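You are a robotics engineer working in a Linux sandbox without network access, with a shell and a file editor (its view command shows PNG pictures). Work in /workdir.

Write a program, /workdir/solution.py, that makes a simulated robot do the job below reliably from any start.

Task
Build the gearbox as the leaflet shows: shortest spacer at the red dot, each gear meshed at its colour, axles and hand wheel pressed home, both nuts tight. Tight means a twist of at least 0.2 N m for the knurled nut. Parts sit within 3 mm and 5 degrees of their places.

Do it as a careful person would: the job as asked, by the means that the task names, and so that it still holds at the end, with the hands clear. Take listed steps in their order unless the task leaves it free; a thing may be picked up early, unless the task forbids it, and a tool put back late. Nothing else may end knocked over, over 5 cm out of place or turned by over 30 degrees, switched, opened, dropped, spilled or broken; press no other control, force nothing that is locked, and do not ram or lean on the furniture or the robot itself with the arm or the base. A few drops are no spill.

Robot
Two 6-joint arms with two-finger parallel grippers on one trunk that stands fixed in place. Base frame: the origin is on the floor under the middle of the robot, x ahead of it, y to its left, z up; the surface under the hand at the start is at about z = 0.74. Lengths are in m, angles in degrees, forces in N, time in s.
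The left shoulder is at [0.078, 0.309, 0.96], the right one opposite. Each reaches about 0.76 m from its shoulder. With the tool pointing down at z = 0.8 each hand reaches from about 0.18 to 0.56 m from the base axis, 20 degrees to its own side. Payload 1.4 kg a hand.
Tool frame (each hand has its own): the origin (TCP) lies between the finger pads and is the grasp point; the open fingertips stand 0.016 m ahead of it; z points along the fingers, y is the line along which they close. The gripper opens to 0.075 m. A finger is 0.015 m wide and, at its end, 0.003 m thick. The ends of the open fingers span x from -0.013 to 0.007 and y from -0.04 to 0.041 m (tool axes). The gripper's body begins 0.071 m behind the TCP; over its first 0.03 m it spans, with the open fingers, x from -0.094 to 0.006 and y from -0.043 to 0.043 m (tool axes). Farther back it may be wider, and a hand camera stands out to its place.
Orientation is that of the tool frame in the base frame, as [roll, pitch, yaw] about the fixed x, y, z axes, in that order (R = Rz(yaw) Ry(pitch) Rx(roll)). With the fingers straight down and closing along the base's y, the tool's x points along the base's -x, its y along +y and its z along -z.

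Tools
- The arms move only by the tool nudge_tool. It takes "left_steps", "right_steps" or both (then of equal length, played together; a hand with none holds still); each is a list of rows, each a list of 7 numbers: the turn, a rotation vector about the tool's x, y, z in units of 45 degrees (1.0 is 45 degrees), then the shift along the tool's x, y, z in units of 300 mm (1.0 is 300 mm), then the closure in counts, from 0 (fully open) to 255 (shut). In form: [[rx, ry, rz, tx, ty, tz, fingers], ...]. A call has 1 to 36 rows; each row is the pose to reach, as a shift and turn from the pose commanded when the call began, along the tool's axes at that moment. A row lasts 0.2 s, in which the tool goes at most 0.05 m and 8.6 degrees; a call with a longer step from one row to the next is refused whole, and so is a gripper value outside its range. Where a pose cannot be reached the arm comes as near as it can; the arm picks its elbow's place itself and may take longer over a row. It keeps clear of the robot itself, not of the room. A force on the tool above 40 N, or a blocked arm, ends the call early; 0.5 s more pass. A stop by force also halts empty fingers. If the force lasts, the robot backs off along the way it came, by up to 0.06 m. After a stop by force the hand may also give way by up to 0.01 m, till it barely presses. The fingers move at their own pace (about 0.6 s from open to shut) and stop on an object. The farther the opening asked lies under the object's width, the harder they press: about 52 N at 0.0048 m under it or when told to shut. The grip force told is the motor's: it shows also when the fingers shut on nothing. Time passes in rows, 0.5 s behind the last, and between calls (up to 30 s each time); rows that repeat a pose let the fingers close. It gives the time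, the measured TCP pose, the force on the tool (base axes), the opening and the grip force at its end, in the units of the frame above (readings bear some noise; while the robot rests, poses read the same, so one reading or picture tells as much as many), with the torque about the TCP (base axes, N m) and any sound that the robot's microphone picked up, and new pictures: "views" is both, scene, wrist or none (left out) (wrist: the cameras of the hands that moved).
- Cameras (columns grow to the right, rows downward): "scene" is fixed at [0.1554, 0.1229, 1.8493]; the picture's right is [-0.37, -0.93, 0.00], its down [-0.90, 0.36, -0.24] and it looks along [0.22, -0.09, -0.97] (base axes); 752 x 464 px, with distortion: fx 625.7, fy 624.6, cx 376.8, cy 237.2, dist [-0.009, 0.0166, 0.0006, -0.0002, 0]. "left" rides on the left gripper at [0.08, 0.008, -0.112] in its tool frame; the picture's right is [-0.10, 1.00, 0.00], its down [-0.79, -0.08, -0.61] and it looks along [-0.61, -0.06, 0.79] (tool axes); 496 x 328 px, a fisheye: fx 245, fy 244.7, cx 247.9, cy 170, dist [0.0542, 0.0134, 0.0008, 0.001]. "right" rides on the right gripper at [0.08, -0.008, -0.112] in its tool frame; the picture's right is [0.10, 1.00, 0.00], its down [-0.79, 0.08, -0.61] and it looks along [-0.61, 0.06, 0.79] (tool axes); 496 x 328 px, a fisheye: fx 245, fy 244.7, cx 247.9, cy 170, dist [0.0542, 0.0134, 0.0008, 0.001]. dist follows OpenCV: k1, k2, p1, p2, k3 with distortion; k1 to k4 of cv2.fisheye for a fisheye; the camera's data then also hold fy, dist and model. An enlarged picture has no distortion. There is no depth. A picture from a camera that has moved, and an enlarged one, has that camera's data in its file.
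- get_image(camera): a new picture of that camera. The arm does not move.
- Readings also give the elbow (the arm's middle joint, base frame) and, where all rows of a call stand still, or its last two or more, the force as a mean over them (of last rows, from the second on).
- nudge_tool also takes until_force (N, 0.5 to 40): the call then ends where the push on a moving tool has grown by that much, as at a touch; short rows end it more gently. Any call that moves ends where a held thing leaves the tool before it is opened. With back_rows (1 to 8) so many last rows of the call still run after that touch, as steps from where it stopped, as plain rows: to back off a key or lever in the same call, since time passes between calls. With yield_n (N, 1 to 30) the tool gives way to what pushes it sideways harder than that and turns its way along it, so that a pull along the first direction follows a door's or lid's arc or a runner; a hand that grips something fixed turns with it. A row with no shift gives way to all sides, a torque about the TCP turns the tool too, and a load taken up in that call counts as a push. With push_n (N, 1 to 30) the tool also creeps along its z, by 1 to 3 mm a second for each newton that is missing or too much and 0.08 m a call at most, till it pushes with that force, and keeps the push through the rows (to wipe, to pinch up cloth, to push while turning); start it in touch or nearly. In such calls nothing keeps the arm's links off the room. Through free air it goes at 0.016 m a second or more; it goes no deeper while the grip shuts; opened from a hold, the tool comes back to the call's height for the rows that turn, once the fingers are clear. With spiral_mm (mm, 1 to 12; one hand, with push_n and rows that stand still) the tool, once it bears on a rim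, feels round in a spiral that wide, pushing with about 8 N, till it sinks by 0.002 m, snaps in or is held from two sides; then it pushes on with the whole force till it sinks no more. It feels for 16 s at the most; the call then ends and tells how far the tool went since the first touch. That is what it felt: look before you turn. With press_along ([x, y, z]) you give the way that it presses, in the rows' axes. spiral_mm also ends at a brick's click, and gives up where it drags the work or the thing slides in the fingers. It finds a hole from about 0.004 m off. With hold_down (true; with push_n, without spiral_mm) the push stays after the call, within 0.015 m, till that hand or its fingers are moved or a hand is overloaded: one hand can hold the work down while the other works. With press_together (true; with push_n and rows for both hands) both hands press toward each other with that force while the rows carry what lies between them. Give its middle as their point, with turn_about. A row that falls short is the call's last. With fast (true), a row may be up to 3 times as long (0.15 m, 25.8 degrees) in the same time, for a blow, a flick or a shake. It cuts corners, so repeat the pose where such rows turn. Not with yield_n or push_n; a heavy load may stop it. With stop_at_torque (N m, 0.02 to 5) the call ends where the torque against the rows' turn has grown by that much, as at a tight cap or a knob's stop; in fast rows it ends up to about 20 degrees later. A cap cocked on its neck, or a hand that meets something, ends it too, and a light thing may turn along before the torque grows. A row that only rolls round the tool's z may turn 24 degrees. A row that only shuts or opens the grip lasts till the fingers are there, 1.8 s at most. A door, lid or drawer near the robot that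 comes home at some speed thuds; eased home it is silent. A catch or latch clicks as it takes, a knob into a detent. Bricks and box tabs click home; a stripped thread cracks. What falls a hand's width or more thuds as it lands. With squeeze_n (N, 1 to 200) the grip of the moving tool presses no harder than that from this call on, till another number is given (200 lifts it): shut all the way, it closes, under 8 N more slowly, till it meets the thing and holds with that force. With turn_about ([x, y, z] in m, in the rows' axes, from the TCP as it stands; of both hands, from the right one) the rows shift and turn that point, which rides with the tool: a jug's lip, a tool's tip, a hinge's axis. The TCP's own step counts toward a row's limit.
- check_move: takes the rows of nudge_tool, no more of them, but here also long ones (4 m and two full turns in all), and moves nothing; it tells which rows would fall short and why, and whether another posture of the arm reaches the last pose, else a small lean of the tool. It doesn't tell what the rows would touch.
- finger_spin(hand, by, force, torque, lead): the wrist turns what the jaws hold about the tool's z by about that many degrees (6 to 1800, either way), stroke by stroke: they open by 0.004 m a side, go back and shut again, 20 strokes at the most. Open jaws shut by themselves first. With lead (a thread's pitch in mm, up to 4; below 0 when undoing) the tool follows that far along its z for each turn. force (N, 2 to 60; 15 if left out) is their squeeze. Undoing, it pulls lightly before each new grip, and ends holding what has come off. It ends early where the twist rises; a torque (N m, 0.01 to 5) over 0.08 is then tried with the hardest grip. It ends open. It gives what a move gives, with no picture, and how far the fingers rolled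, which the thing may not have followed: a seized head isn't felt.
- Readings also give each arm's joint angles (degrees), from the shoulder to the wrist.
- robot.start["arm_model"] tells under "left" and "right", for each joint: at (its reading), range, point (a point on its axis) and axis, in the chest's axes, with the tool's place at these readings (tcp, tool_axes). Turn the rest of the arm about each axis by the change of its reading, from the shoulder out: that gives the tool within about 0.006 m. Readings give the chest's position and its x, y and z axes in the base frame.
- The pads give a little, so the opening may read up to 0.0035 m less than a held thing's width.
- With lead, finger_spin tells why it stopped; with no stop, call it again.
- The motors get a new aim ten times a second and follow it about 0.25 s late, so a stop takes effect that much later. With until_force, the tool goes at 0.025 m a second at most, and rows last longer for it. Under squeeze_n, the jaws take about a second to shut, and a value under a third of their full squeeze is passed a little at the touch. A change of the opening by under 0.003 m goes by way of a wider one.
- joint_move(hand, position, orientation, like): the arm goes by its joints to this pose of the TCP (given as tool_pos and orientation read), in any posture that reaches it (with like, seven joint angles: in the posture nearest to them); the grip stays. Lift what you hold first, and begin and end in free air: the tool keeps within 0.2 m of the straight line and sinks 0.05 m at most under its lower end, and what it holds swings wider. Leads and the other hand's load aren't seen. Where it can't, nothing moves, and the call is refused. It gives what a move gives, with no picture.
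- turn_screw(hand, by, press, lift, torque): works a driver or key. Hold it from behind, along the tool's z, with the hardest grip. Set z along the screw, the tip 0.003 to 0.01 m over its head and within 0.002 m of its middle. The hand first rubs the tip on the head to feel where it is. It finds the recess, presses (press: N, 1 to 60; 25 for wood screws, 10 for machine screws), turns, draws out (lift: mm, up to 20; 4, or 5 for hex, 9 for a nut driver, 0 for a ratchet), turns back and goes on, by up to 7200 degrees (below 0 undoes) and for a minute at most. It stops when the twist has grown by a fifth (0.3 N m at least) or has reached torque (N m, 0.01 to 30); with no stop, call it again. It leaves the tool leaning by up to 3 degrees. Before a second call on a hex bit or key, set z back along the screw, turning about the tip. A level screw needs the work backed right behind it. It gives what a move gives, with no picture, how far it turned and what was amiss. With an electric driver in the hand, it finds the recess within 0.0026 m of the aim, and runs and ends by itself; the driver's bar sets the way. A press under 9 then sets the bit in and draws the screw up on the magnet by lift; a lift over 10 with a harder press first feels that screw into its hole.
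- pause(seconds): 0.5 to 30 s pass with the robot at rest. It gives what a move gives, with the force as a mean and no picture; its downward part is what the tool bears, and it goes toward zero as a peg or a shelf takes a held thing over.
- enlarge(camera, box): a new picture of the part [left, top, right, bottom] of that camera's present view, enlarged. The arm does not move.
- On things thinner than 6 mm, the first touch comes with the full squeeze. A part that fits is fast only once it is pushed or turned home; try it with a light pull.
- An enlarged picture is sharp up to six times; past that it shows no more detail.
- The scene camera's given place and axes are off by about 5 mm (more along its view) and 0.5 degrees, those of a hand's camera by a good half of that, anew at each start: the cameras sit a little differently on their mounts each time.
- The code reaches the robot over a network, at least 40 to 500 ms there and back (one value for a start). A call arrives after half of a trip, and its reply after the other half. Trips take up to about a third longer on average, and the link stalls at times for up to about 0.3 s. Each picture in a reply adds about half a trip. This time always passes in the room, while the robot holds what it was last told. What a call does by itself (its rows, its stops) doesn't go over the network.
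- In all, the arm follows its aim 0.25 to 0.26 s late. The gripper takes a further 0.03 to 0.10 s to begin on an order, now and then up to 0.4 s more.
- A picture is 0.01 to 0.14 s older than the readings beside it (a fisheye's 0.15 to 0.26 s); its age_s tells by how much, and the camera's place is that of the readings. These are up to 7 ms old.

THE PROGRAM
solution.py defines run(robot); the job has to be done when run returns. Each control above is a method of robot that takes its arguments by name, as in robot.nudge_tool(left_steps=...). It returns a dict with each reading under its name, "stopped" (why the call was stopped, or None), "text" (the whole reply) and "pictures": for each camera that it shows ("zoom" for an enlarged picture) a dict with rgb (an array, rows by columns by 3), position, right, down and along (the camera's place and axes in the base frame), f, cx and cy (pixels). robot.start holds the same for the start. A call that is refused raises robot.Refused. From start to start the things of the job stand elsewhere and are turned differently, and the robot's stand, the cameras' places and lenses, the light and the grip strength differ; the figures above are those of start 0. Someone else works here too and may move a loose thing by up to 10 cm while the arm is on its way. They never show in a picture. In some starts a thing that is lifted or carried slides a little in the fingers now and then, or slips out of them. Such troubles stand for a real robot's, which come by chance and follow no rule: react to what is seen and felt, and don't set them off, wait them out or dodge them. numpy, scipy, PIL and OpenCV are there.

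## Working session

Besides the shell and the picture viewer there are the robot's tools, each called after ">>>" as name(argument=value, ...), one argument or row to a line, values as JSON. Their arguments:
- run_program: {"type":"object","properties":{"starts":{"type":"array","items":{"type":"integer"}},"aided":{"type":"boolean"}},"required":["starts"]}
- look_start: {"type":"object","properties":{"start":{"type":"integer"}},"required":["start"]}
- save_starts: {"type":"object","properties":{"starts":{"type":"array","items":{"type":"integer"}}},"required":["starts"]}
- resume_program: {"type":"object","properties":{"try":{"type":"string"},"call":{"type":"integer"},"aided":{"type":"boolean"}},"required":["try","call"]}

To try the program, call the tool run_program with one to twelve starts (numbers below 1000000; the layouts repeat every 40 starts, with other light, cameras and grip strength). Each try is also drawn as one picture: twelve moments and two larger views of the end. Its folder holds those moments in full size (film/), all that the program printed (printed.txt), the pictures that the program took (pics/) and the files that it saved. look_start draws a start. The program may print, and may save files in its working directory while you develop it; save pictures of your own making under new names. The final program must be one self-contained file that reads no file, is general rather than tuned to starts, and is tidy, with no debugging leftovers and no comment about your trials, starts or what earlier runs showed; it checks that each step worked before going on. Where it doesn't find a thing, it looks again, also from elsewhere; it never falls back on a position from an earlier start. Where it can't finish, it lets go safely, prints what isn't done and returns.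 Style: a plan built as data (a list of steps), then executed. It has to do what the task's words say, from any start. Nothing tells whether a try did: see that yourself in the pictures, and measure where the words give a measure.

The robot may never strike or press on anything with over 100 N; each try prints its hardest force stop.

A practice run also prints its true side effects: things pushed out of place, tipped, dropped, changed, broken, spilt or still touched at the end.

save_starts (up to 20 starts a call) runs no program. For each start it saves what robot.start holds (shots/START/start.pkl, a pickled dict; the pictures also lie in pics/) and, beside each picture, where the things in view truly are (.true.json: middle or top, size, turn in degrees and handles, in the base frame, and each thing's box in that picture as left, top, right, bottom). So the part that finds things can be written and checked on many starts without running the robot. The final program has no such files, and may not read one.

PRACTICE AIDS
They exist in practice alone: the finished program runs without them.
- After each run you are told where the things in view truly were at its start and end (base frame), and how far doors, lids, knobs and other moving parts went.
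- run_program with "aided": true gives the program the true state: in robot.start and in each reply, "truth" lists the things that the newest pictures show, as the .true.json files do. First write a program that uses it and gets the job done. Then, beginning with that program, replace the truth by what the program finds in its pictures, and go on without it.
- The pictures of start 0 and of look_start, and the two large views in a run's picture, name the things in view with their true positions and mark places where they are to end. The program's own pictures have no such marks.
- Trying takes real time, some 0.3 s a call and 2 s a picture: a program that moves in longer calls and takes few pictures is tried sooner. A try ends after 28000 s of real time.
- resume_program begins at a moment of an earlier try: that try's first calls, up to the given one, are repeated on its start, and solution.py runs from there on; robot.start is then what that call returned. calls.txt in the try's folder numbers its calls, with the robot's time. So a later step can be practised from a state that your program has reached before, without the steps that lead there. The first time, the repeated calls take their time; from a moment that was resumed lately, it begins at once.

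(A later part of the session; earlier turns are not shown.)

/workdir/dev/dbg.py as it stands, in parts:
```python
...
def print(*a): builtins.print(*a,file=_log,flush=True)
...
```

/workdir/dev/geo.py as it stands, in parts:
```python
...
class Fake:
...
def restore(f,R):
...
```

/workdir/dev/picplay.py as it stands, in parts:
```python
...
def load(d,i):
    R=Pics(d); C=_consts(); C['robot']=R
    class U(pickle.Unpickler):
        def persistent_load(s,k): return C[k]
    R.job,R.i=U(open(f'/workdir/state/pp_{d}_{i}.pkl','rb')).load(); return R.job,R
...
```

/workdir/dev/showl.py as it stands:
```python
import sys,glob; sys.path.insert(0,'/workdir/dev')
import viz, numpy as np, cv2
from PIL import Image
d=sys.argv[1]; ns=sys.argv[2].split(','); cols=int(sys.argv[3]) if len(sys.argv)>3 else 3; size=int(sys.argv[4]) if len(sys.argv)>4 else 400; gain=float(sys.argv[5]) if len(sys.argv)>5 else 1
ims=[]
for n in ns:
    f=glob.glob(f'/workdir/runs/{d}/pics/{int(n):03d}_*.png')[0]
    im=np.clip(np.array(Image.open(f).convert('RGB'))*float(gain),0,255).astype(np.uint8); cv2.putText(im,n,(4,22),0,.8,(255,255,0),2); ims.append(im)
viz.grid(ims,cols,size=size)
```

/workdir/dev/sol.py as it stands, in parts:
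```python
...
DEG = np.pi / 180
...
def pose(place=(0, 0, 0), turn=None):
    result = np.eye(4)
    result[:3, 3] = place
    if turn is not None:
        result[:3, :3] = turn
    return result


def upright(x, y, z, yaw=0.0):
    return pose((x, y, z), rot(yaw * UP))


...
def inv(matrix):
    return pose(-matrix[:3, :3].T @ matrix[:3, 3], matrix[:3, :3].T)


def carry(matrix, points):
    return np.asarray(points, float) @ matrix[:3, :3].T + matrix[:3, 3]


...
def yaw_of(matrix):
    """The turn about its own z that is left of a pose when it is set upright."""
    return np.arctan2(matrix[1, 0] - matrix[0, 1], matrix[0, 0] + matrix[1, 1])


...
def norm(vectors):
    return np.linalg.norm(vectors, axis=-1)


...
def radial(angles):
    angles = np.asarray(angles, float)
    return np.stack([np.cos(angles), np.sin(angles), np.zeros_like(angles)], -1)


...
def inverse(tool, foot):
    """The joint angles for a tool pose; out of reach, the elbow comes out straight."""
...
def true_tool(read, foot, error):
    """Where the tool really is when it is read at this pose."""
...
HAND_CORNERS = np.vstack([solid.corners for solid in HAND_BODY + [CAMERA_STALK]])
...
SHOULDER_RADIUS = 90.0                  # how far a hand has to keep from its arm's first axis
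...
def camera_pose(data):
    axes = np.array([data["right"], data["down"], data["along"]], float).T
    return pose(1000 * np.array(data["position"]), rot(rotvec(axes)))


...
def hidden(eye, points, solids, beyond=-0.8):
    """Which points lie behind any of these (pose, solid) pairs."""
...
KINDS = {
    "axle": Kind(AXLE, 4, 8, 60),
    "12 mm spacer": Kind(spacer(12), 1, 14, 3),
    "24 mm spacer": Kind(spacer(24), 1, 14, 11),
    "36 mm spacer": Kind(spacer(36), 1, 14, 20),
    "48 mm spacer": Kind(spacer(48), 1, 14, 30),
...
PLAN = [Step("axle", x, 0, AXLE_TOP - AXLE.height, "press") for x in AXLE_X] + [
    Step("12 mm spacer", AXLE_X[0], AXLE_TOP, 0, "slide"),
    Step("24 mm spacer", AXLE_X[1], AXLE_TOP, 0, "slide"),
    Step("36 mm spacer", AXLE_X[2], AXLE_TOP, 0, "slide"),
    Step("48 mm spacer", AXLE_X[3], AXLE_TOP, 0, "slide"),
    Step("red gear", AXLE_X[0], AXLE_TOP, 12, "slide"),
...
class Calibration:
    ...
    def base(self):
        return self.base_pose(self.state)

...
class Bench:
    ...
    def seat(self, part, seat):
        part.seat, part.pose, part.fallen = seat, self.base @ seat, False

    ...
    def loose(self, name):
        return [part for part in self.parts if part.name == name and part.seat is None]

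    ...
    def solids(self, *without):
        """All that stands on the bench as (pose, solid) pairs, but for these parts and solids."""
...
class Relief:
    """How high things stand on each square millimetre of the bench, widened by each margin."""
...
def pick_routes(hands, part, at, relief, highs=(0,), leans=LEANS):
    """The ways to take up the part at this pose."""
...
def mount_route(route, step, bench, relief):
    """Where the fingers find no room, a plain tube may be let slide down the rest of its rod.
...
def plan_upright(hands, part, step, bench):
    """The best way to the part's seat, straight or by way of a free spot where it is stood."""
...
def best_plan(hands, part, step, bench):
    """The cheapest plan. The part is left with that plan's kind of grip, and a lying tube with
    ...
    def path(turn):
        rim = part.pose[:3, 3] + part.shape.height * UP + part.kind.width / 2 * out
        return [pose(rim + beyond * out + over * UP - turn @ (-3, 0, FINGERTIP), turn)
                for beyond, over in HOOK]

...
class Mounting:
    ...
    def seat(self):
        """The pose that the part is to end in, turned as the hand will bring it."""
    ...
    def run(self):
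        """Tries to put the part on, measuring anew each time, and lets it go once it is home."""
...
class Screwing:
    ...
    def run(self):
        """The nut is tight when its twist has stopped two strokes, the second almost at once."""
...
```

View /tmp/a.png

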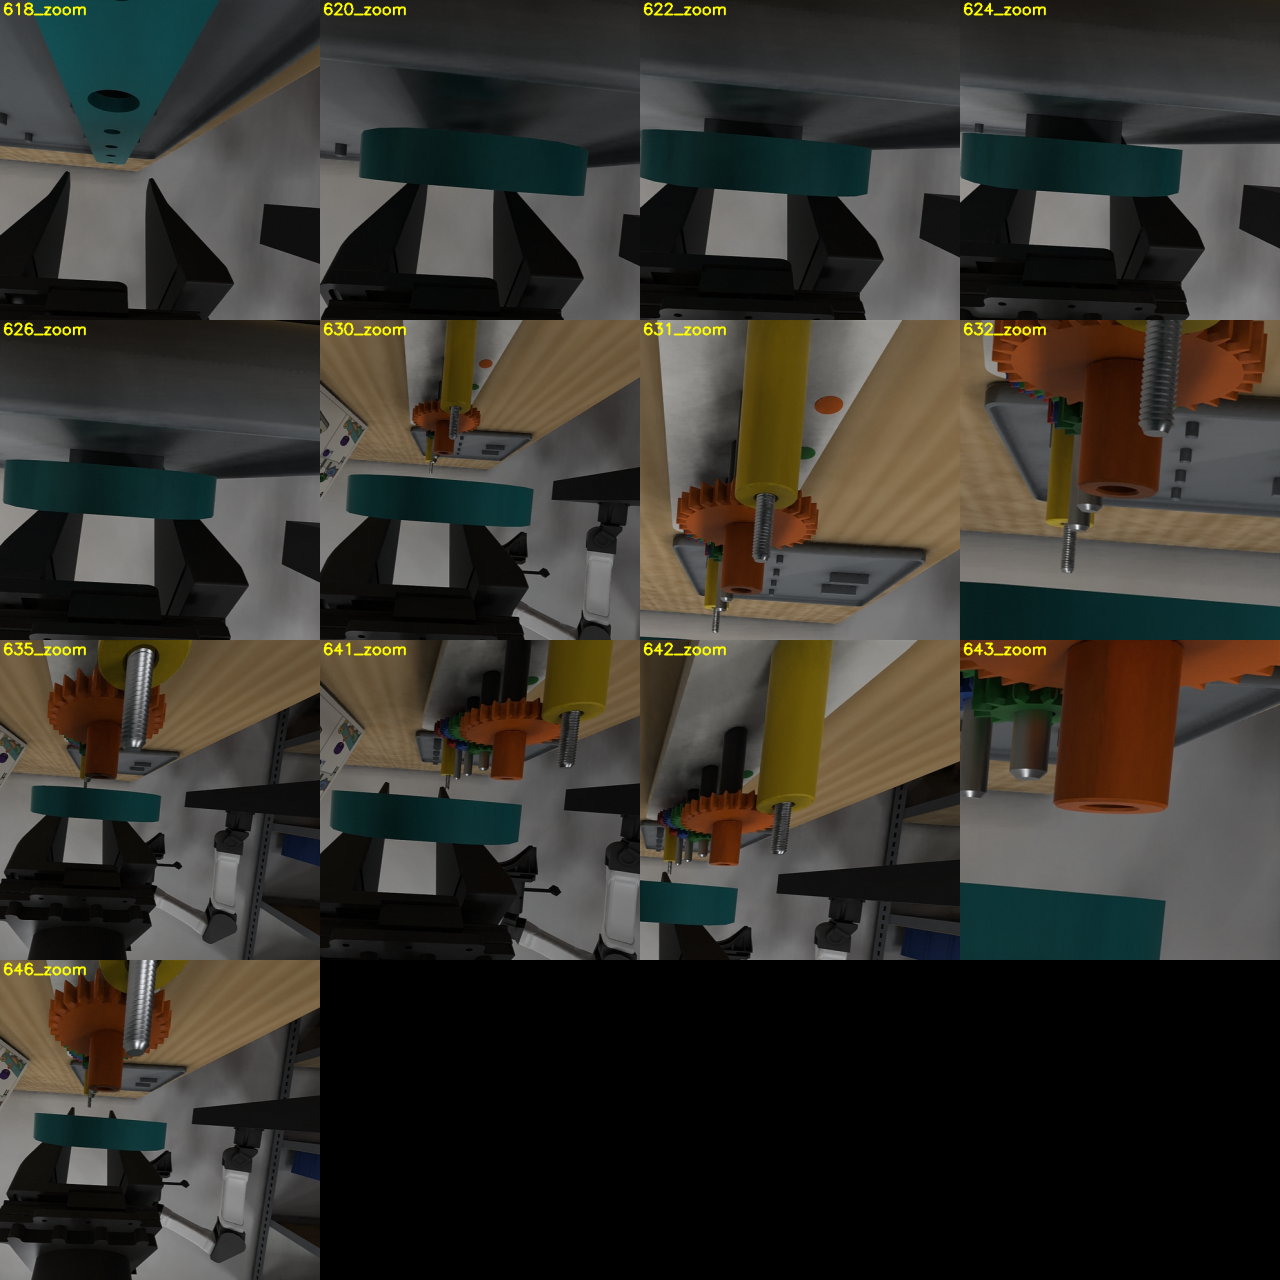

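```bash
cd /workdir
cat dev/geo.py; ls state/pp_*_0.pkl | tr '\n' ' '; ls shots | tr '\n' ' '; cat /tmp/pp39.txt
```

```text
"""geometry test on synthetic layouts: perfect kinematics and vision. usage: geo.py module seed0 seed1 [steps]"""
import sys,pickle,glob,importlib,time,traceback; sys.path.insert(0,'/workdir/dev')
sol=importlib.import_module(sys.argv[1]); globals().update({k:v for k,v in vars(sol).items() if not k.startswith('__')})
np.set_printoptions(precision=0,suppress=True,linewidth=200); cv2.setNumThreads(1)
class Fake:
    class Refused(Exception): pass
    def __getattr__(s,name):
        def call(**k):
            job=s.job; h=next(h for h in job.hands if h.name==k.get('camera') or h.name+'_steps' in k)
            if name=='check_move': return {'text':'every row is in reach'}
            if name!='nudge_tool':
                c=h.read@h.read_mount; d=dict(h.lens,position=c[:3,3]/1000,right=c[:3,0],down=c[:3,1],along=c[:3,2]); return dict(pictures={h.name:d,'zoom':d})
            rows=np.array(k[h.name+'_steps']); r=rows[-1]; p=h.aim@twist(np.r_[r[3:6]*300,r[:3]*45*DEG])
            d=np.diff(np.vstack([np.zeros(7),rows]),axis=0); q=Rotation.from_rotvec(np.vstack([np.zeros(3),rows[:,:3]])*45*DEG)
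            if not(norm(d[:,3:6]).max()*300<50 and (q[:-1].inv()*q[1:]).magnitude().max()<8.6*DEG): raise s.Refused('long row')
            for r2 in rows[::2]: s.room=min(s.room,joint_room(inverse(h.aim@twist(np.r_[r2[3:6]*300,r2[:3]*45*DEG]),h.foot)))
            w=75*(1-r[6]/255); w=w if w>1 else job.route.part.kind.width-1.5; stop=None
            if 'stop_at_torque' in k: job.bench.seat(job.part,upright(job.part.seat[0,3],0,68)); p=h.read; stop='torque'
            return {'text':'','stopped':stop,h.name+'_tool_pos':p[:3,3]/1000,h.name+'_orientation':Rotation.from_matrix(p[:3,:3]).as_euler('xyz',degrees=True),h.name+'_grip_width':w/1000,h.name+'_ft_force':[0,0,0]}
        return call
def restore(f,R):
    C=dict(vars(sol)); C['robot']=R
    for k,v in KINDS.items(): C['K'+k]=v; C['S'+k]=v.shape
    for k in('LEAFLET','TRAY_RIM','BASE'):
        for i,q in enumerate(C[k].solids): C[f'{k}#{i}']=q
    class U(pickle.Unpickler):
        def persistent_load(s,k): return C[k]
    job=U(open(f,'rb')).load()[0]
    for h in job.hands: h.baulked=[]
    for p in job.bench.parts: p.__dict__.update(Part(p.name,p.pose).__dict__)
    R.job=job; return job
FILES=sorted(glob.glob('/workdir/runs/033_*/ck0.pkl')+glob.glob('/workdir/state/pp_*_0.pkl'))
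notes=[]
def fakefit(pictures,shape,at,spread,reaches,solids=(),*a,**k):
    if shape is BASE and spread[0]==5:
        p=pictures[0]; e,px,n=edges_in_view(p,shape,at,solids); ok=((px>(40,10))&(px<(456,315))).all(1); e=chosen(e,ok); px=px[ok]; n=n[ok]
        if len(px)<10: return Fit(at,0,None)
        J=np.array([((p.pixels(carry(at@twist(d),e.points))-px)*n).sum(1)/1e-4 for d in 1e-4*np.eye(6)]).T
        C=np.linalg.inv(J.T@J/.5**2+np.diag(1/np.array(spread)**2)); S=carry_spread(pose((-cur.x,0,-cur.entry)),C)
        notes.append(('sd',np.sqrt(np.linalg.eigvalsh(S[:2,:2]).max())))
    return Fit(at,1 if shape is not BASE_LOOKS[1] else 0,None)
def fakelocate(p,shape,at,ways,spread,solids):
    n=len(edges_in_view(p,shape.cues[-1] if isinstance(shape,Rod) and sys._getframe(1).f_code.co_name=='see_rod_top' else shape,at,solids)[1]); notes.append((sys._getframe(1).f_code.co_name,n)); return Fit(at,1*(n>=10),None)
sol.fit=fakefit; sol.locate=fakelocate
def make(seed):
    rng=np.random.default_rng(seed); R=Fake(); f=FILES[seed%len(FILES)]; job=restore(f,R); b=job.bench
    if seed>=len(FILES):
        rel=Relief(b.solids(*BASE.solids))
        for _ in range(300):
            at=upright(*(b.base[:2,3]+rng.uniform(-1,1,2)*(45,50)),762,rng.uniform(0,7))
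            if 270<at[0,3]<560 and rel.margin(carry(at,grid(span(125,5),span(40,5),(-19,))),743)==12: b.base=at; break
    return job,R,f
if __name__=='__main__':
  only=[int(v) for v in sys.argv[4].split(',')] if len(sys.argv)>4 else range(18)
  for seed in range(int(sys.argv[2]),int(sys.argv[3])):
    job,R,f=make(seed); b=job.bench; t=time.time(); out=[]; sds=[]
    for i,cur in enumerate(PLAN):
        notes.clear(); R.room=1
        if i in only:
            try: job.attempt(cur)
            except Trouble as e: out.append(f'{i} TROUBLE {e}')
            sd=[v for k,v in notes if k=='sd']; sds+=sd[:-1]; tag=f'{i}{job.route.hand.name[0]}{job.route.lean/DEG:.0f}' if job.route else i
            if sd and max(sd[-2:])>.7: out.append(f'{tag} sd '+'/'.join('%.1f'%v for v in sd))
            out+=[f'{tag} {k} {v}' for k,v in notes if k!='sd' and v<20]
            if R.room<-3*DEG: out.append(f'{tag} room {R.room/DEG:.0f}')
        if not b.mounted(cur):
            b.seat(b.loose(cur.part)[0],upright(cur.x,0,cur.level))
            for h in job.hands: h.holds=None; h.read=h.aim=h.reading_for(home(h))
    print(seed,f.split('start')[1][:3],b.base[:2,3],'%.0f'%(yaw_of(b.base)/DEG),'%.0fs'%(time.time()-t),'sd %.2f'%np.mean(sds),'; '.join(out),flush=True)
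state/pp_034_start24_0.pkl state/pp_034_start25_0.pkl state/pp_034_start27_0.pkl state/pp_034_start31_0.pkl state/pp_038_start33_0.pkl state/pp_038_start36_0.pkl state/pp_038_start37_0.pkl state/pp_038_start38_0.pkl state/pp_038_start39_0.pkl 0 1 10 11 12 13 14 15 16 17 18 19 2 24 25 27 3 31 33 34 36 37 38 39 4 5 6 7 8 9 038_start39 18 124_right
0 axle 155_zoom 1 l 20; 1 axle 186_zoom 1 l 20; 2 axle 216_zoom 1 l 20; 3 axle 247_zoom 1 l 20; TROUBLE the 12 mm spacer is not where it was 277_zoom ['<module>:61', 'attempt:2571', 'mount:2521', 'fetch:2509', 'pick:2072', 'see_loose:1803']
TROUBLE no 12 mm spacer is to be seen 398_right ['<module>:61', 'attempt:2571', 'mount:2521', 'fetch:2501']
```

>>> save_starts(
  starts=[32,35],
)

```text
shots/32: start.pkl, pics/000_scene.true.json, pics/000_right.true.json, pics/000_left.true.json
shots/35: start.pkl, pics/000_scene.true.json, pics/000_right.true.json, pics/000_left.true.json
```

```bash
cd /workdir && cat runs/038_start38/printed.txt; echo; cat runs/038_start37/printed.txt; for r in 38 37; do ls runs/038_start$r/pics | grep png | sort -n | awk -F_ '$1>130{printf "%s%s ",$1,substr($2,1,1)}' | sed -E 's/([0-9]+l )+([0-9]+r )+/[SURVEY] /g; s/z//g' | grep -oE '([0-9]+ ){0,8}\[SURVEY\]' ; echo; done
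```

```text
Looking again, since the green gear is not where it was.
Looking again, since the green gear is not where it was.
Looking again, since the fingers do not get round the hand wheel.
Looking again, since the fingers do not get round the hand wheel.
Looking again, since the robot refused a call (row 1 steps farther than a row can; nothing moved).
Looking again, since the robot refused a call (row 1 steps farther than a row can; nothing moved).
Looking again, since the robot refused a call (row 1 steps farther than a row can; nothing moved).
Stopped, since the robot refused a call (row 1 steps farther than a row can; nothing moved). Not done: hand wheel

Looking again, since the blue gear is not where it was.
Looking again, since the arm met something on its way.
Looking again, since the fingers do not get round the hand wheel.
Looking again, since the robot refused a call (row 1 steps farther than a row can; nothing moved).
Looking again, since the arm met something on its way.
The gearbox is built.
401 402 403 406 416 417 424 426 [SURVEY]
464 466 [SURVEY]
863 864 880 882 884 886 888 890 [SURVEY]
939 941 [SURVEY]
976 978 [SURVEY]
1014 1016 [SURVEY]
1051 1053 [SURVEY]

370 374 375 376 379 391 392 395 [SURVEY]
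716 717 722 724 747 770 794 795 [SURVEY]
858 860 [SURVEY]
894 896 [SURVEY]
932 934 936 938 [SURVEY]
```

```bash
cd /workdir && python3 dev/showl.py 038_start38 424,426,464,466,880,882,884,890,939,941,976,978 4 320 1.4; cp /tmp/a.png /tmp/b.png;  python3 dev/showl.py 038_start37 395,722,724,747,770,794,795,858,860,894,896,938 4 320 1.4; grep -n "def forward" -A3 src/20_arm.py >/dev/null; tail -n +1 runs/038_start38/calls.txt | cut -c1-200 | grep -vE "^[0-9]+ [0-9.]+ s (nudge_tool|enlarge|get_image|check_move)$" | head
```

```text
(no output)
```

View /tmp/b.png

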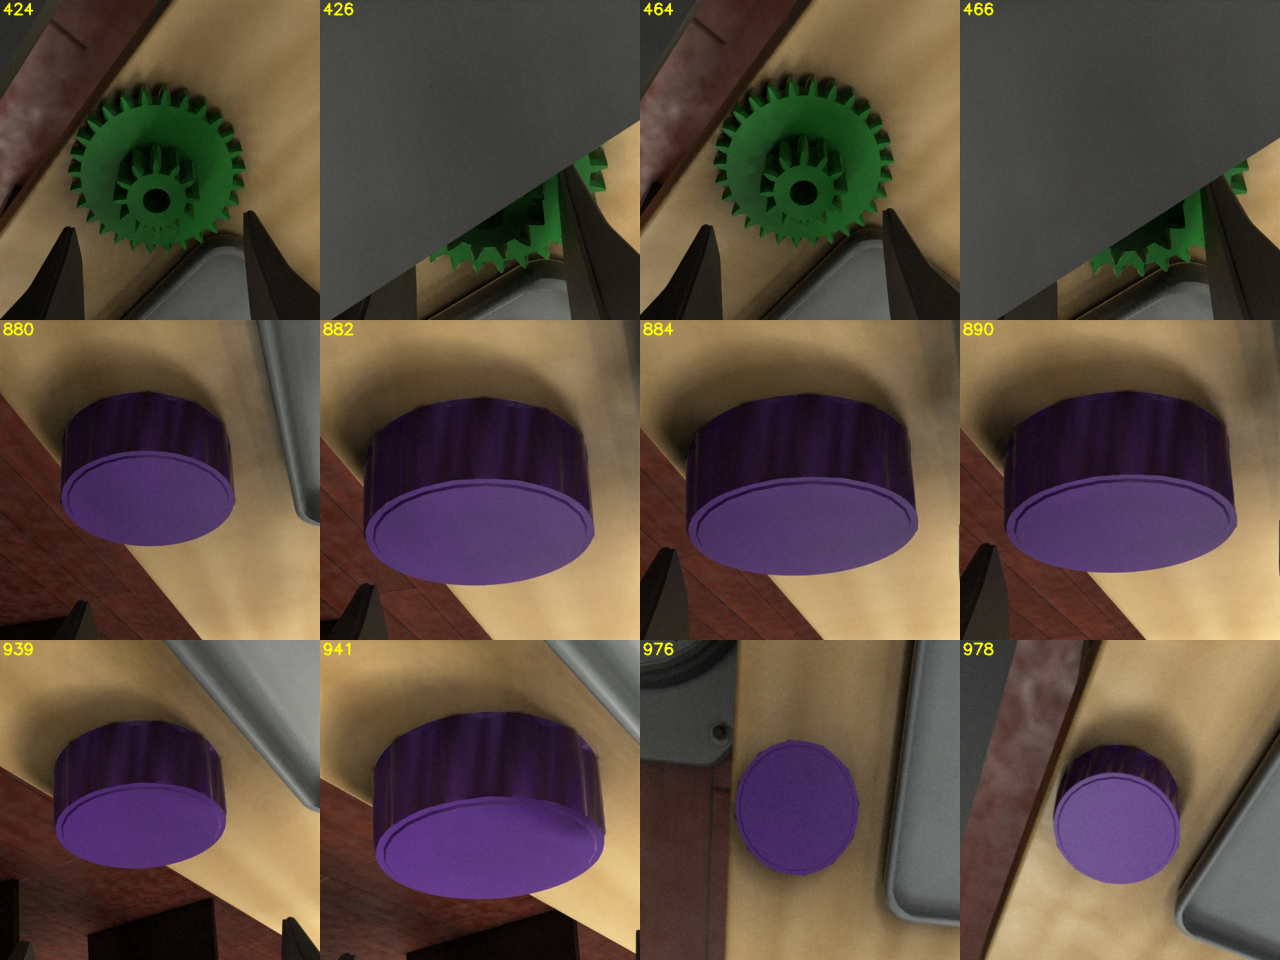

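>>> save_starts(
  starts=[20,21,22,23,26,28,29,30],
)

```text
shots/20: start.pkl, pics/000_scene.true.json, pics/000_right.true.json, pics/000_left.true.json
shots/21: start.pkl, pics/000_scene.true.json, pics/000_right.true.json, pics/000_left.true.json
shots/22: start.pkl, pics/000_scene.true.json, pics/000_right.true.json, pics/000_left.true.json
shots/23: start.pkl, pics/000_scene.true.json, pics/000_right.true.json, pics/000_left.true.json
shots/26: start.pkl, pics/000_scene.true.json, pics/000_right.true.json, pics/000_left.true.json
shots/28: start.pkl, pics/000_scene.true.json, pics/000_right.true.json, pics/000_left.true.json
shots/29: start.pkl, pics/000_scene.true.json, pics/000_right.true.json, pics/000_left.true.json
shots/30: start.pkl, pics/000_scene.true.json, pics/000_right.true.json, pics/000_left.true.json
```

View /tmp/a.png

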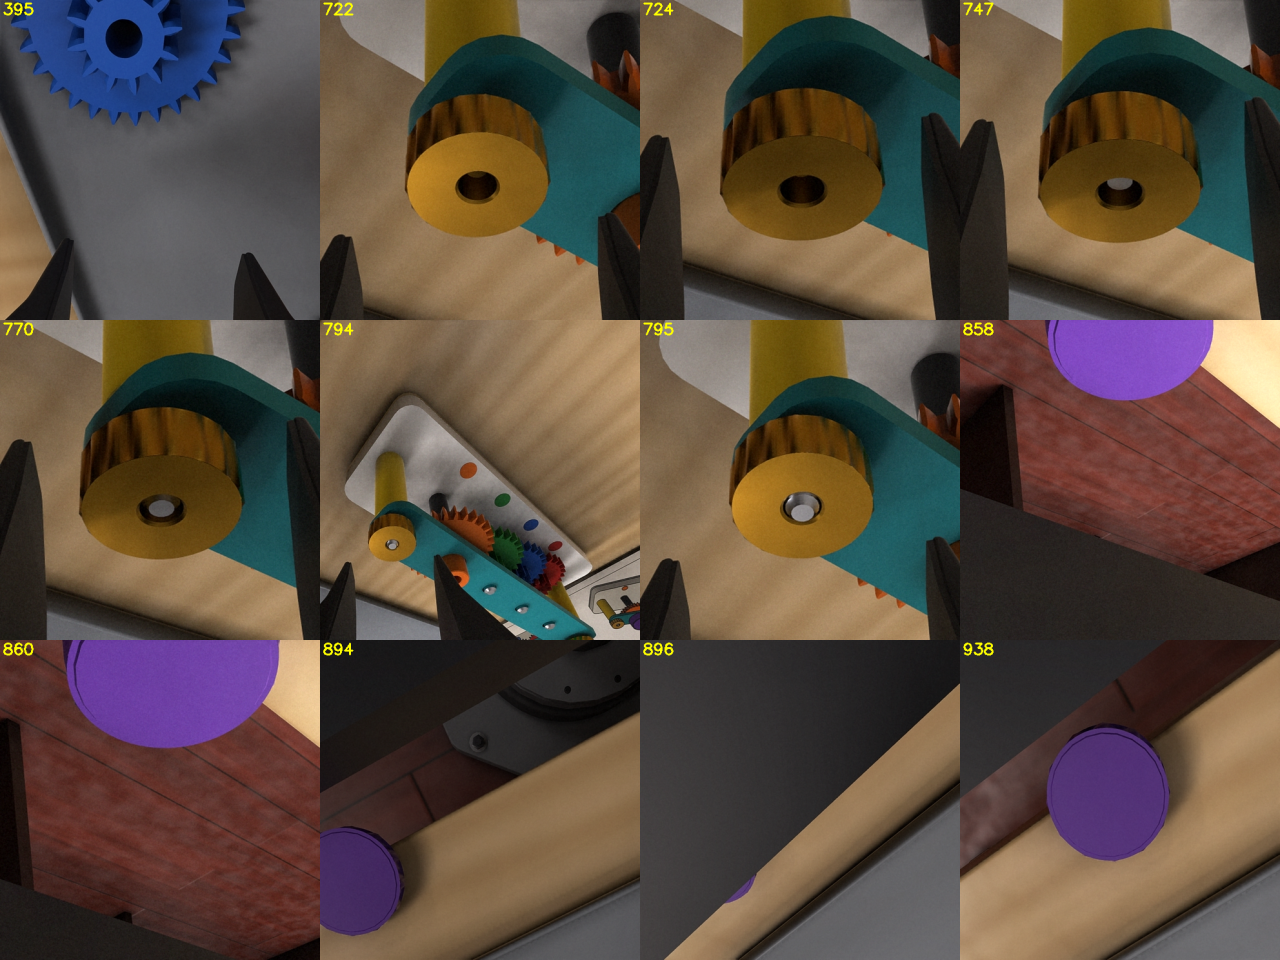

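```bash
cd /workdir
export OMP_NUM_THREADS=1; mkdir -p state/old; (for s in 034_start20 034_start21 034_start22 034_start23 034_start26 034_start28 034_start29 034_start30 038_start32 038_start34 038_start35; do python3 dev/picplay.py $s 0; done > /tmp/ppall.txt 2>&1 &) ; cat > dev/poses.py <<'E'
import sys; sys.path.insert(0,'/workdir/dev')
from picplay import *
d=sys.argv[1]; job,R=load(d,0); h=job.hands['lr'.index(sys.argv[2])]
print('foot',h.foot,[(p.name,p.pose[:3,3].round()) for p in job.bench.parts if p.name in('hand wheel','nut')])
for n in sys.argv[3].split(','):
    f=glob.glob(f'/workdir/runs/{d}/pics/{int(n):03d}_*.json')[0]; read=camera_pose(json.load(open(f)))@inv(h.read_mount); t=true_tool(read,h.foot,h.error)
    x=-t[:3,0]; z=t[:3,2]; y=t[:3,1]; yaw=np.arctan2(-y[0],y[1])
    c=carry(read,HAND_CORNERS)
    print(n,t[:3,3].round(),'yaw %.0f lean %.0f'%(yaw/DEG,np.arcsin(z@radial(yaw))/DEG),(inverse(read,h.foot)/DEG).round(),'minr %.0f'%norm(c[:,:2]-h.foot[:2]).min())
E
python3 dev/poses.py 038_start38 r 424,426,880,882,884,886,888,890,939,941,976,978;  python3 dev/poses.py 038_start37 r 395,794,795,858,860,894,896,932,934,936,938; ls runs/038_start37/pics | grep png | sort -n | tail -22 | tr '\n' ' '
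```

```text
foot [  60.  -300.   919.1] [('hand wheel', array([ 205., -276.,  740.])), ('nut', array([270.,  95., 740.])), ('nut', array([454., -45., 740.]))]
424 [214. -66. 799.] yaw -55 lean -2 [  48.   16.   40.  -56.    2. -102.] minr 219
426 [213. -67. 768.] yaw -43 lean -2 [ 48.  24.  40. -63.   1. -90.] minr 238
880 [ 222. -279.  796.] yaw -108 lean 36 [  26.    9.   56.  -42.  -28. -139.] minr 98
882 [ 214. -273.  784.] yaw -108 lean 35 [  29.   11.   57.  -45.  -26. -142.] minr 90
884 [ 209. -273.  777.] yaw -109 lean 36 [  29.   13.   58.  -47.  -26. -143.] minr 85
886 [ 210. -273.  777.] yaw -109 lean 36 [  29.   13.   58.  -47.  -26. -143.] minr 86
888 [ 210. -273.  777.] yaw -109 lean 36 [  29.   13.   58.  -47.  -26. -143.] minr 86
890 [ 210. -273.  777.] yaw -109 lean 36 [  29.   13.   58.  -47.  -26. -143.] minr 86
939 [ 209. -276.  801.] yaw -129 lean 42 [  27.   18.   48.  -30.  -20. -162.] minr 94
941 [ 211. -273.  793.] yaw -129 lean 42 [  27.   19.   48.  -32.  -20. -162.] minr 96
976 [ 215. -326.  884.] yaw -91 lean -15 [-37. -11.  50. -33.  10. -52.] minr 110
978 [ 204. -236.  886.] yaw -71 lean 21 [  32.  -23.   52.  -28.  -22. -102.] minr 115
foot [  60.  -300.   919.1] [('hand wheel', array([ 180., -296.,  740.])), ('nut', array([ 392., -131.,  744.])), ('nut', array([ 502., -216.,  740.]))]
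395 [ 359. -318.  802.] yaw -15 lean 10 [ -4.  21.  32. -64.  -3. -14.] minr 194
794 [239.  29. 874.] yaw -59 lean 20 [  63.   30.   -1.  -20.  -17. -127.] minr 301
795 [239.  29. 874.] yaw -59 lean 20 [  63.   30.   -1.  -20.  -17. -127.] minr 301
858 [ 175. -302.  879.] yaw -134 lean 53 [  27.   10.   44.   -3.  -21. -180.] minr 80
860 [ 175. -302.  877.] yaw -134 lean 53 [  27.   10.   44.   -3.  -21. -180.] minr 81
894 [ 231. -248.  886.] yaw -31 lean -15 [  1.   5.  36. -29.   8. -35.] minr 136
896 [ 188. -220.  879.] yaw -51 lean 20 [ 37. -24.  55. -32. -20. -91.] minr 110
932 [ 197. -343.  877.] yaw -96 lean -15 [-44.  -9.  51. -33.  10. -55.] minr 107
934 [ 198. -261.  883.] yaw -77 lean 20 [  21.  -24.   54.  -28.  -20. -101.] minr 109
936 [ 205. -301.  886.] yaw -78 lean 3 [-13. -21.  52. -32.  -3. -68.] minr 103
938 [ 217. -298.  885.] yaw -37 lean -3 [ -9.  -9.  45. -34.   1. -32.] minr 97
953_left.png 956_left.png 959_right.png 961_right.png 963_right.png 965_right.png 967_right.png 969_right.png 971_right.png 974_zoom.png 976_zoom.png 978_zoom.png 980_zoom.png 983_zoom.png 985_zoom.png 987_zoom.png 992_zoom.png 993_zoom.png 994_zoom.png 997_zoom.png 1010_zoom.png 1011_zoom.png 
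```

```bash
cd /workdir && export OMP_NUM_THREADS=1; cat src/77_stray.py | sed -n '/def close_views/,/^def [a-z_]*(/p' ; cat src/85_screw.py; python3 dev/poses.py 038_start38 l 880,882,884,939,941;  python3 dev/poses.py 038_start37 l 858,860 ; python3 dev/poses.py 038_start37 r 974,976,978,980,983,985,987,992,997; cat > dev/opts.py <<'E'
import sys; sys.argv.insert(1,'sol'); sys.path.insert(0,'/workdir/dev')
from geo import *
def at_step(f,i):
    job=restore(f,Fake()); b=job.bench
    for s in PLAN[:i]:
        if b.loose(s.part): b.seat(b.loose(s.part)[0],upright(s.x,0,s.level))
    return job
if __name__=='__main__':
  for name in sys.argv[3:]:
    i=int(sys.argv[2]); job=at_step(f'/workdir/state/pp_{name}_0.pkl',i); b=job.bench; step=PLAN[i]; part=b.loose(step.part)[0]; rel=Relief(b.solids(part))
    print(name,part.pose[:3,3],b.base[:3,3],yaw_of(b.base)/DEG)
    for r in pick_routes(job.hands,part,part.pose,rel): print('  ',r.hand.name,'lean %.0f yaw %.0f pick %.1f all %.1f'%(r.lean/DEG,r.pick_yaw/DEG,r.cost,mount_route(r,step,b,rel).cost))
E
python3 dev/opts.py 17 038_start38 038_start37
```

```text
def close_views(hand, place, size, bench):
    """Enlarged pictures of a place, from above and from three sides."""
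    tools, solids, around = [], bench.solids(), place + square(size / 2, size / 4)
    margin = clearance(hand, Relief(solids, TABLE + PLATE + STUD_TOP), 0)
    for yaw, lean in itertools.product(span(100, 20) * DEG, np.arange(-15, 50, 6) * DEG):
        turn = tool_turn(hand.bearing(place) + yaw, lean)
        sight = turn @ rot((0, -15 * DEG, 0)) @ UP
        for distance in 1.4 * size + np.arange(170, 300, 20):
            tool = pose(place - distance * sight - turn @ hand.mount[:3, 3], turn)
            if hand.room(tool) > 4 * DEG and margin(tool) == MARGINS[-1]:
                blocked = hidden(place - distance * sight, around, solids)
                tools.append((tool, sight, (1 - blocked.mean()) * sight[2] ** 2))
                break
    gaps = np.ones(len(tools))
    for _ in range(4 if tools else 0):
        tool, taken, _ = tools[np.argmax(gaps * [merit for _, _, merit in tools])]
        gaps = np.minimum(gaps, [norm(sight - taken) for _, sight, _ in tools])
        travel(hand, tool, bench, opening=10)
        yield hand.look(place + (size + 25) * radial(np.arange(12) / 2))


def stray_starts(pictures, shape, place, solids, bench):
# ---------------------------------------------------------------- running a nut down

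TWIST = 0.35                    # N m, well over what counts as tight


def widest_stroke(hands, nut, seat, bench):
    """The hand, its lean and the yaws with which one grip turns the nut farthest clockwise."""
    relief, options = Relief(bench.solids(nut)), []
    for hand, lean in itertools.product(hands, LEANS):
        def free(yaw):
            tool = holding_pose(nut.kind, seat, yaw, lean)
            return pose_cost(hand, nut.kind, tool, 18, relief) < 2.2
        for is_free, yaws in itertools.groupby(hand.bearing(seat[:3, 3]) - span(80, 8) * DEG, free):
            yaws = np.array(list(yaws))
            if is_free:
                options.append((np.ptp(yaws) - abs(lean - 15 * DEG), hand, lean, yaws))
    if not options:
        raise Trouble("no hand can turn the nut")
    return max(options, key=lambda option: option[0])[1:]


class Screwing:
    """Turns a nut that stands on its stud, stroke by stroke, until it is tight."""

    def __init__(self, hands, step, bench):
        self.step, self.bench, self.nut = step, bench, bench.mounted(step)
        self.hand, self.lean, self.yaws = widest_stroke(
            hands, self.nut, bench.base @ upright(step.x, 0, step.level), bench)
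        self.middle = self.yaws.mean()
        self.opening = self.nut.kind.width + 14

    def hold(self, yaw, height=0.0):
        return holding_pose(self.nut.kind, raised(self.nut.pose, height), yaw, self.lean)

    @property
    def yaw(self):
        return self.middle + yaw_of(self.hand.tool @ inv(self.hold(self.middle)))

    def turn_to(self, yaw, height=0.0, **options):
        yaws = np.linspace(self.yaw, yaw, 2 + int(abs(yaw - self.yaw) / (6.5 * DEG)))[1:]
        return self.hand.move(*(self.hold(each, height) for each in yaws), **options)

    def follow_nut(self):
        """Corrects the place of the base plate, which may creep, by where the nut is seen."""
        nut, bench = self.nut, self.bench
        found = locate(self.hand.look(carry(nut.pose, NUT.corners), 14), NUT, nut.pose,
                       np.diag([5, 5, 2]), (4, 4, 1, 0.01, 0.01, 0), bench.solids(nut))
        if found.support > 0.5:
            bench.move_base(pose((found.pose - nut.pose)[:3, 3] * (1, 1, 0)) @ bench.base)

    def stroke(self):
        """Gives how far the nut was turned, and whether its twist stopped the hand."""
        hand, nut = self.hand, self.nut
        self.turn_to(self.yaws[0])
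        hand.take_aim()
        hand.fingers(0)
        gripped, first = grips(hand, nut), self.yaw
        stopped = gripped and self.turn_to(self.yaws[-1], -1, stop_at_torque=TWIST)
        angle = first - self.yaw
        hand.fingers(self.opening)
        if not gripped:
            raise Trouble("the nut is not in the fingers")
        sunk = min(angle / (2 * np.pi), nut.seat[2, 3] - self.step.level)
        self.bench.seat(nut, raised(nut.seat, -sunk))
        return angle, bool(stopped) and "torque" in stopped

    def run(self):
        """The nut is tight when its twist has stopped two strokes, the second almost at once."""
        hand, bench = self.hand, self.bench
        travel(hand, self.hold(self.middle, 22), bench, opening=self.opening)
        self.follow_nut()
        hand.move(self.hold(self.middle, 18), self.hold(self.middle), step=4)
        self.follow_nut()
        total, stops = 0.0, 0
        for number in range(1, 100):
            angle, stopped = self.stroke()
            total, stops = total + angle, (stops + 1) * stopped
            tight = stops > 1 and angle < 20 * DEG
            if tight or total > 2 * np.pi * (THREAD + 2):
                break
            if number % 5 == 0:
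                self.turn_to(self.middle)
                self.follow_nut()
        self.turn_to(self.middle)
        hand.move(self.hold(self.middle, 26), step=8)
        if not tight:
            raise Trouble("the nut does not come tight")


foot [ 60.  300.  919.1] [('hand wheel', array([ 205., -276.,  740.])), ('nut', array([270.,  95., 740.])), ('nut', array([454., -45., 740.]))]
880 [ 220. -277.  792.] yaw -98 lean 35 [-71.  66. -41. -56. -16. -21.] minr 456
882 [ 212. -271.  779.] yaw -99 lean 34 [-71.  65. -36. -59. -16. -21.] minr 448
884 [ 207. -270.  772.] yaw -99 lean 35 [-72.  65. -35. -61. -16. -21.] minr 447
939 [ 206. -274.  794.] yaw -120 lean 40 [-69.  67. -43. -52. -31. -40.] minr 476
941 [ 208. -272.  786.] yaw -120 lean 40 [-69.  67. -41. -53. -31. -40.] minr 474
foot [ 60.  300.  919.1] [('hand wheel', array([ 180., -296.,  740.])), ('nut', array([ 392., -131.,  744.])), ('nut', array([ 502., -216.,  740.]))]
858 [ 185. -289.  863.] yaw -130 lean 51 [-70.  60. -41. -56. -42. -46.] minr 502
860 [ 185. -289.  861.] yaw -130 lean 51 [-70.  60. -41. -56. -42. -46.] minr 502
foot [  60.  -300.   919.1] [('hand wheel', array([ 180., -296.,  740.])), ('nut', array([ 392., -131.,  744.])), ('nut', array([ 502., -216.,  740.]))]
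974 [ 197. -320.  886.] yaw -86 lean -15 [-35. -10.  50. -30.  10. -53.] minr 102
976 [ 189. -249.  875.] yaw -67 lean 21 [ 27. -26.  56. -30. -21. -97.] minr 101
978 [ 204. -275.  876.] yaw -47 lean 3 [ -0. -18.  53. -37.  -3. -50.] minr 108
980 [ 199. -275.  877.] yaw -87 lean 9 [  2. -25.  56. -31.  -9. -92.] minr 106
983 [ 184. -295.  792.] yaw 10 lean -25 [  6.  25.  45. -45.  -2.   1.] minr 88
985 [ 184. -293.  761.] yaw 10 lean -25 [  6.  32.  45. -52.  -2.   1.] minr 88
987 [ 185. -293.  759.] yaw 10 lean -25 [  6.  32.  45. -52.  -2.   1.] minr 89
992 [315.  75. 877.] yaw -30 lean -25 [ 42.  55. -36. -13.  24. -73.] minr 412
997 [294.  42. 872.] yaw -30 lean -25 [ 40.  46. -17. -21.  24. -71.] minr 374
038_start38 [ 205. -276.  740.] [361. 185. 762.] 178.9190670375301
   left lean 35 yaw 260 pick 1.7 all 1.8
   left lean 40 yaw 260 pick 1.9 all 1.9
   left lean 45 yaw 260 pick 2.1 all 2.1
   left lean 50 yaw 240 pick 2.3 all 2.6
038_start37 [ 180. -296.  740.] [351.  37. 762.] 174.82746207375408
   left lean 50 yaw 230 pick 2.5 all 2.5
```

```bash
cd /workdir && export OMP_NUM_THREADS=1
cat /tmp/ppall.txt; cat > dev/bropts.py <<'E'
import sys; sys.path.insert(0,'/workdir/dev')
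from opts import *
for f in FILES:
    job=at_step(f,14); b=job.bench; step=PLAN[14]; part=b.loose('bridge')[0]; rel=Relief(b.solids(part))
    plan=best_plan(job.hands,part,step,b); r=plan.route
    s='%2d base %s %4.0f br %s: %s%.0f along %.0f cost %.1f'%(int(f.split('start')[1].split('_')[0].split('/')[0])%40,b.base[:2,3],yaw_of(b.base)/DEG,part.pose[:2,3],r.hand.name[0],r.lean/DEG,part.kind.frame[0,3],r.cost)
    if r.lean>31*DEG:
      for along in (-30,-45,-60,-75,15,30):
        part.kind=KINDS['bridge']._replace(frame=pose((along,0,0))); r=plan_upright(job.hands,part,step,b).route
        s+=' | %d: '%along+('%s%.0f %.1f'%(r.hand.name[0],r.lean/DEG,r.cost) if r.hand else '-')
    print(s,flush=True)
E
python3 dev/bropts.py
```

```text
034_start20 18 117_right
034_start21 18 117_right
034_start22 18 119_right
034_start23 18 116_right
 1 base [415.  43.]  118 br [278. 325.]: l0 along 0 cost 0.8
 2 base [409.  48.]  118 br [351. 347.]: l0 along 0 cost 0.9
 3 base [538.  47.]  -91 br [427. 362.]: l40 along 0 cost 3.3 | -30: - | -45: l35 3.9 | -60: l30 3.0 | -75: l25 2.9 | 15: l40 6.3 | 30: -
 5 base [522. 150.]   -2 br [436. 374.]: l10 along 0 cost 1.4
 6 base [469. 166.]   89 br [437. 441.]: l5 along 0 cost 1.0
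 7 base [421. 109.]   21 br [398. 386.]: l5 along 0 cost 0.8
 8 base [387.  90.]  157 br [311. 328.]: l10 along 0 cost 1.1
12 base [380. -23.]   40 br [318. 292.]: l0 along 0 cost 0.9
14 base [531.  58.]  -15 br [444. 348.]: l20 along 0 cost 1.8
16 base [446.  -8.]  -18 br [386. 242.]: l15 along 0 cost 1.1
18 base [421.  43.]  -81 br [360. 318.]: l5 along 0 cost 0.7
19 base [403.  44.] -171 br [326. 370.]: l5 along 0 cost 0.9
20 base [418. -18.] -132 br [324. 262.]: l5 along 0 cost 1.0
21 base [414. 116.] -175 br [294. 392.]: l10 along 0 cost 1.1
22 base [440. 101.]  -95 br [345. 377.]: l0 along 0 cost 0.9
23 base [423.  39.]    8 br [380. 274.]: l5 along 0 cost 0.8
24 base [260. -14.] -105 br [284. 290.]: l0 along 0 cost 0.5
25 base [383.  -7.]   52 br [291. 272.]: l0 along 0 cost 0.9
27 base [538. -25.]   16 br [420. 289.]: l40 along 0 cost 2.7 | -30: - | -45: l35 3.4 | -60: l30 2.5 | -75: l30 2.2 | 15: l45 5.7 | 30: -
31 base [440.  59.]  149 br [322. 316.]: l5 along 0 cost 0.9
33 base [513. -17.]  164 br [433. 219.]: l30 along 0 cost 2.4
36 base [548. -58.]  -97 br [417. 251.]: r55 along 0 cost 4.1 | -30: - | -45: l10 inf | -60: l0 inf | -75: l0 inf | 15: l10 inf | 30: -
37 base [351.  37.]  175 br [256. 348.]: l0 along 0 cost 0.7
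38 base [361. 185.]  179 br [282. 384.]: l5 along 0 cost 0.8
39 base [432.  61.]  -88 br [388. 338.]: l5 along 0 cost 0.8
```

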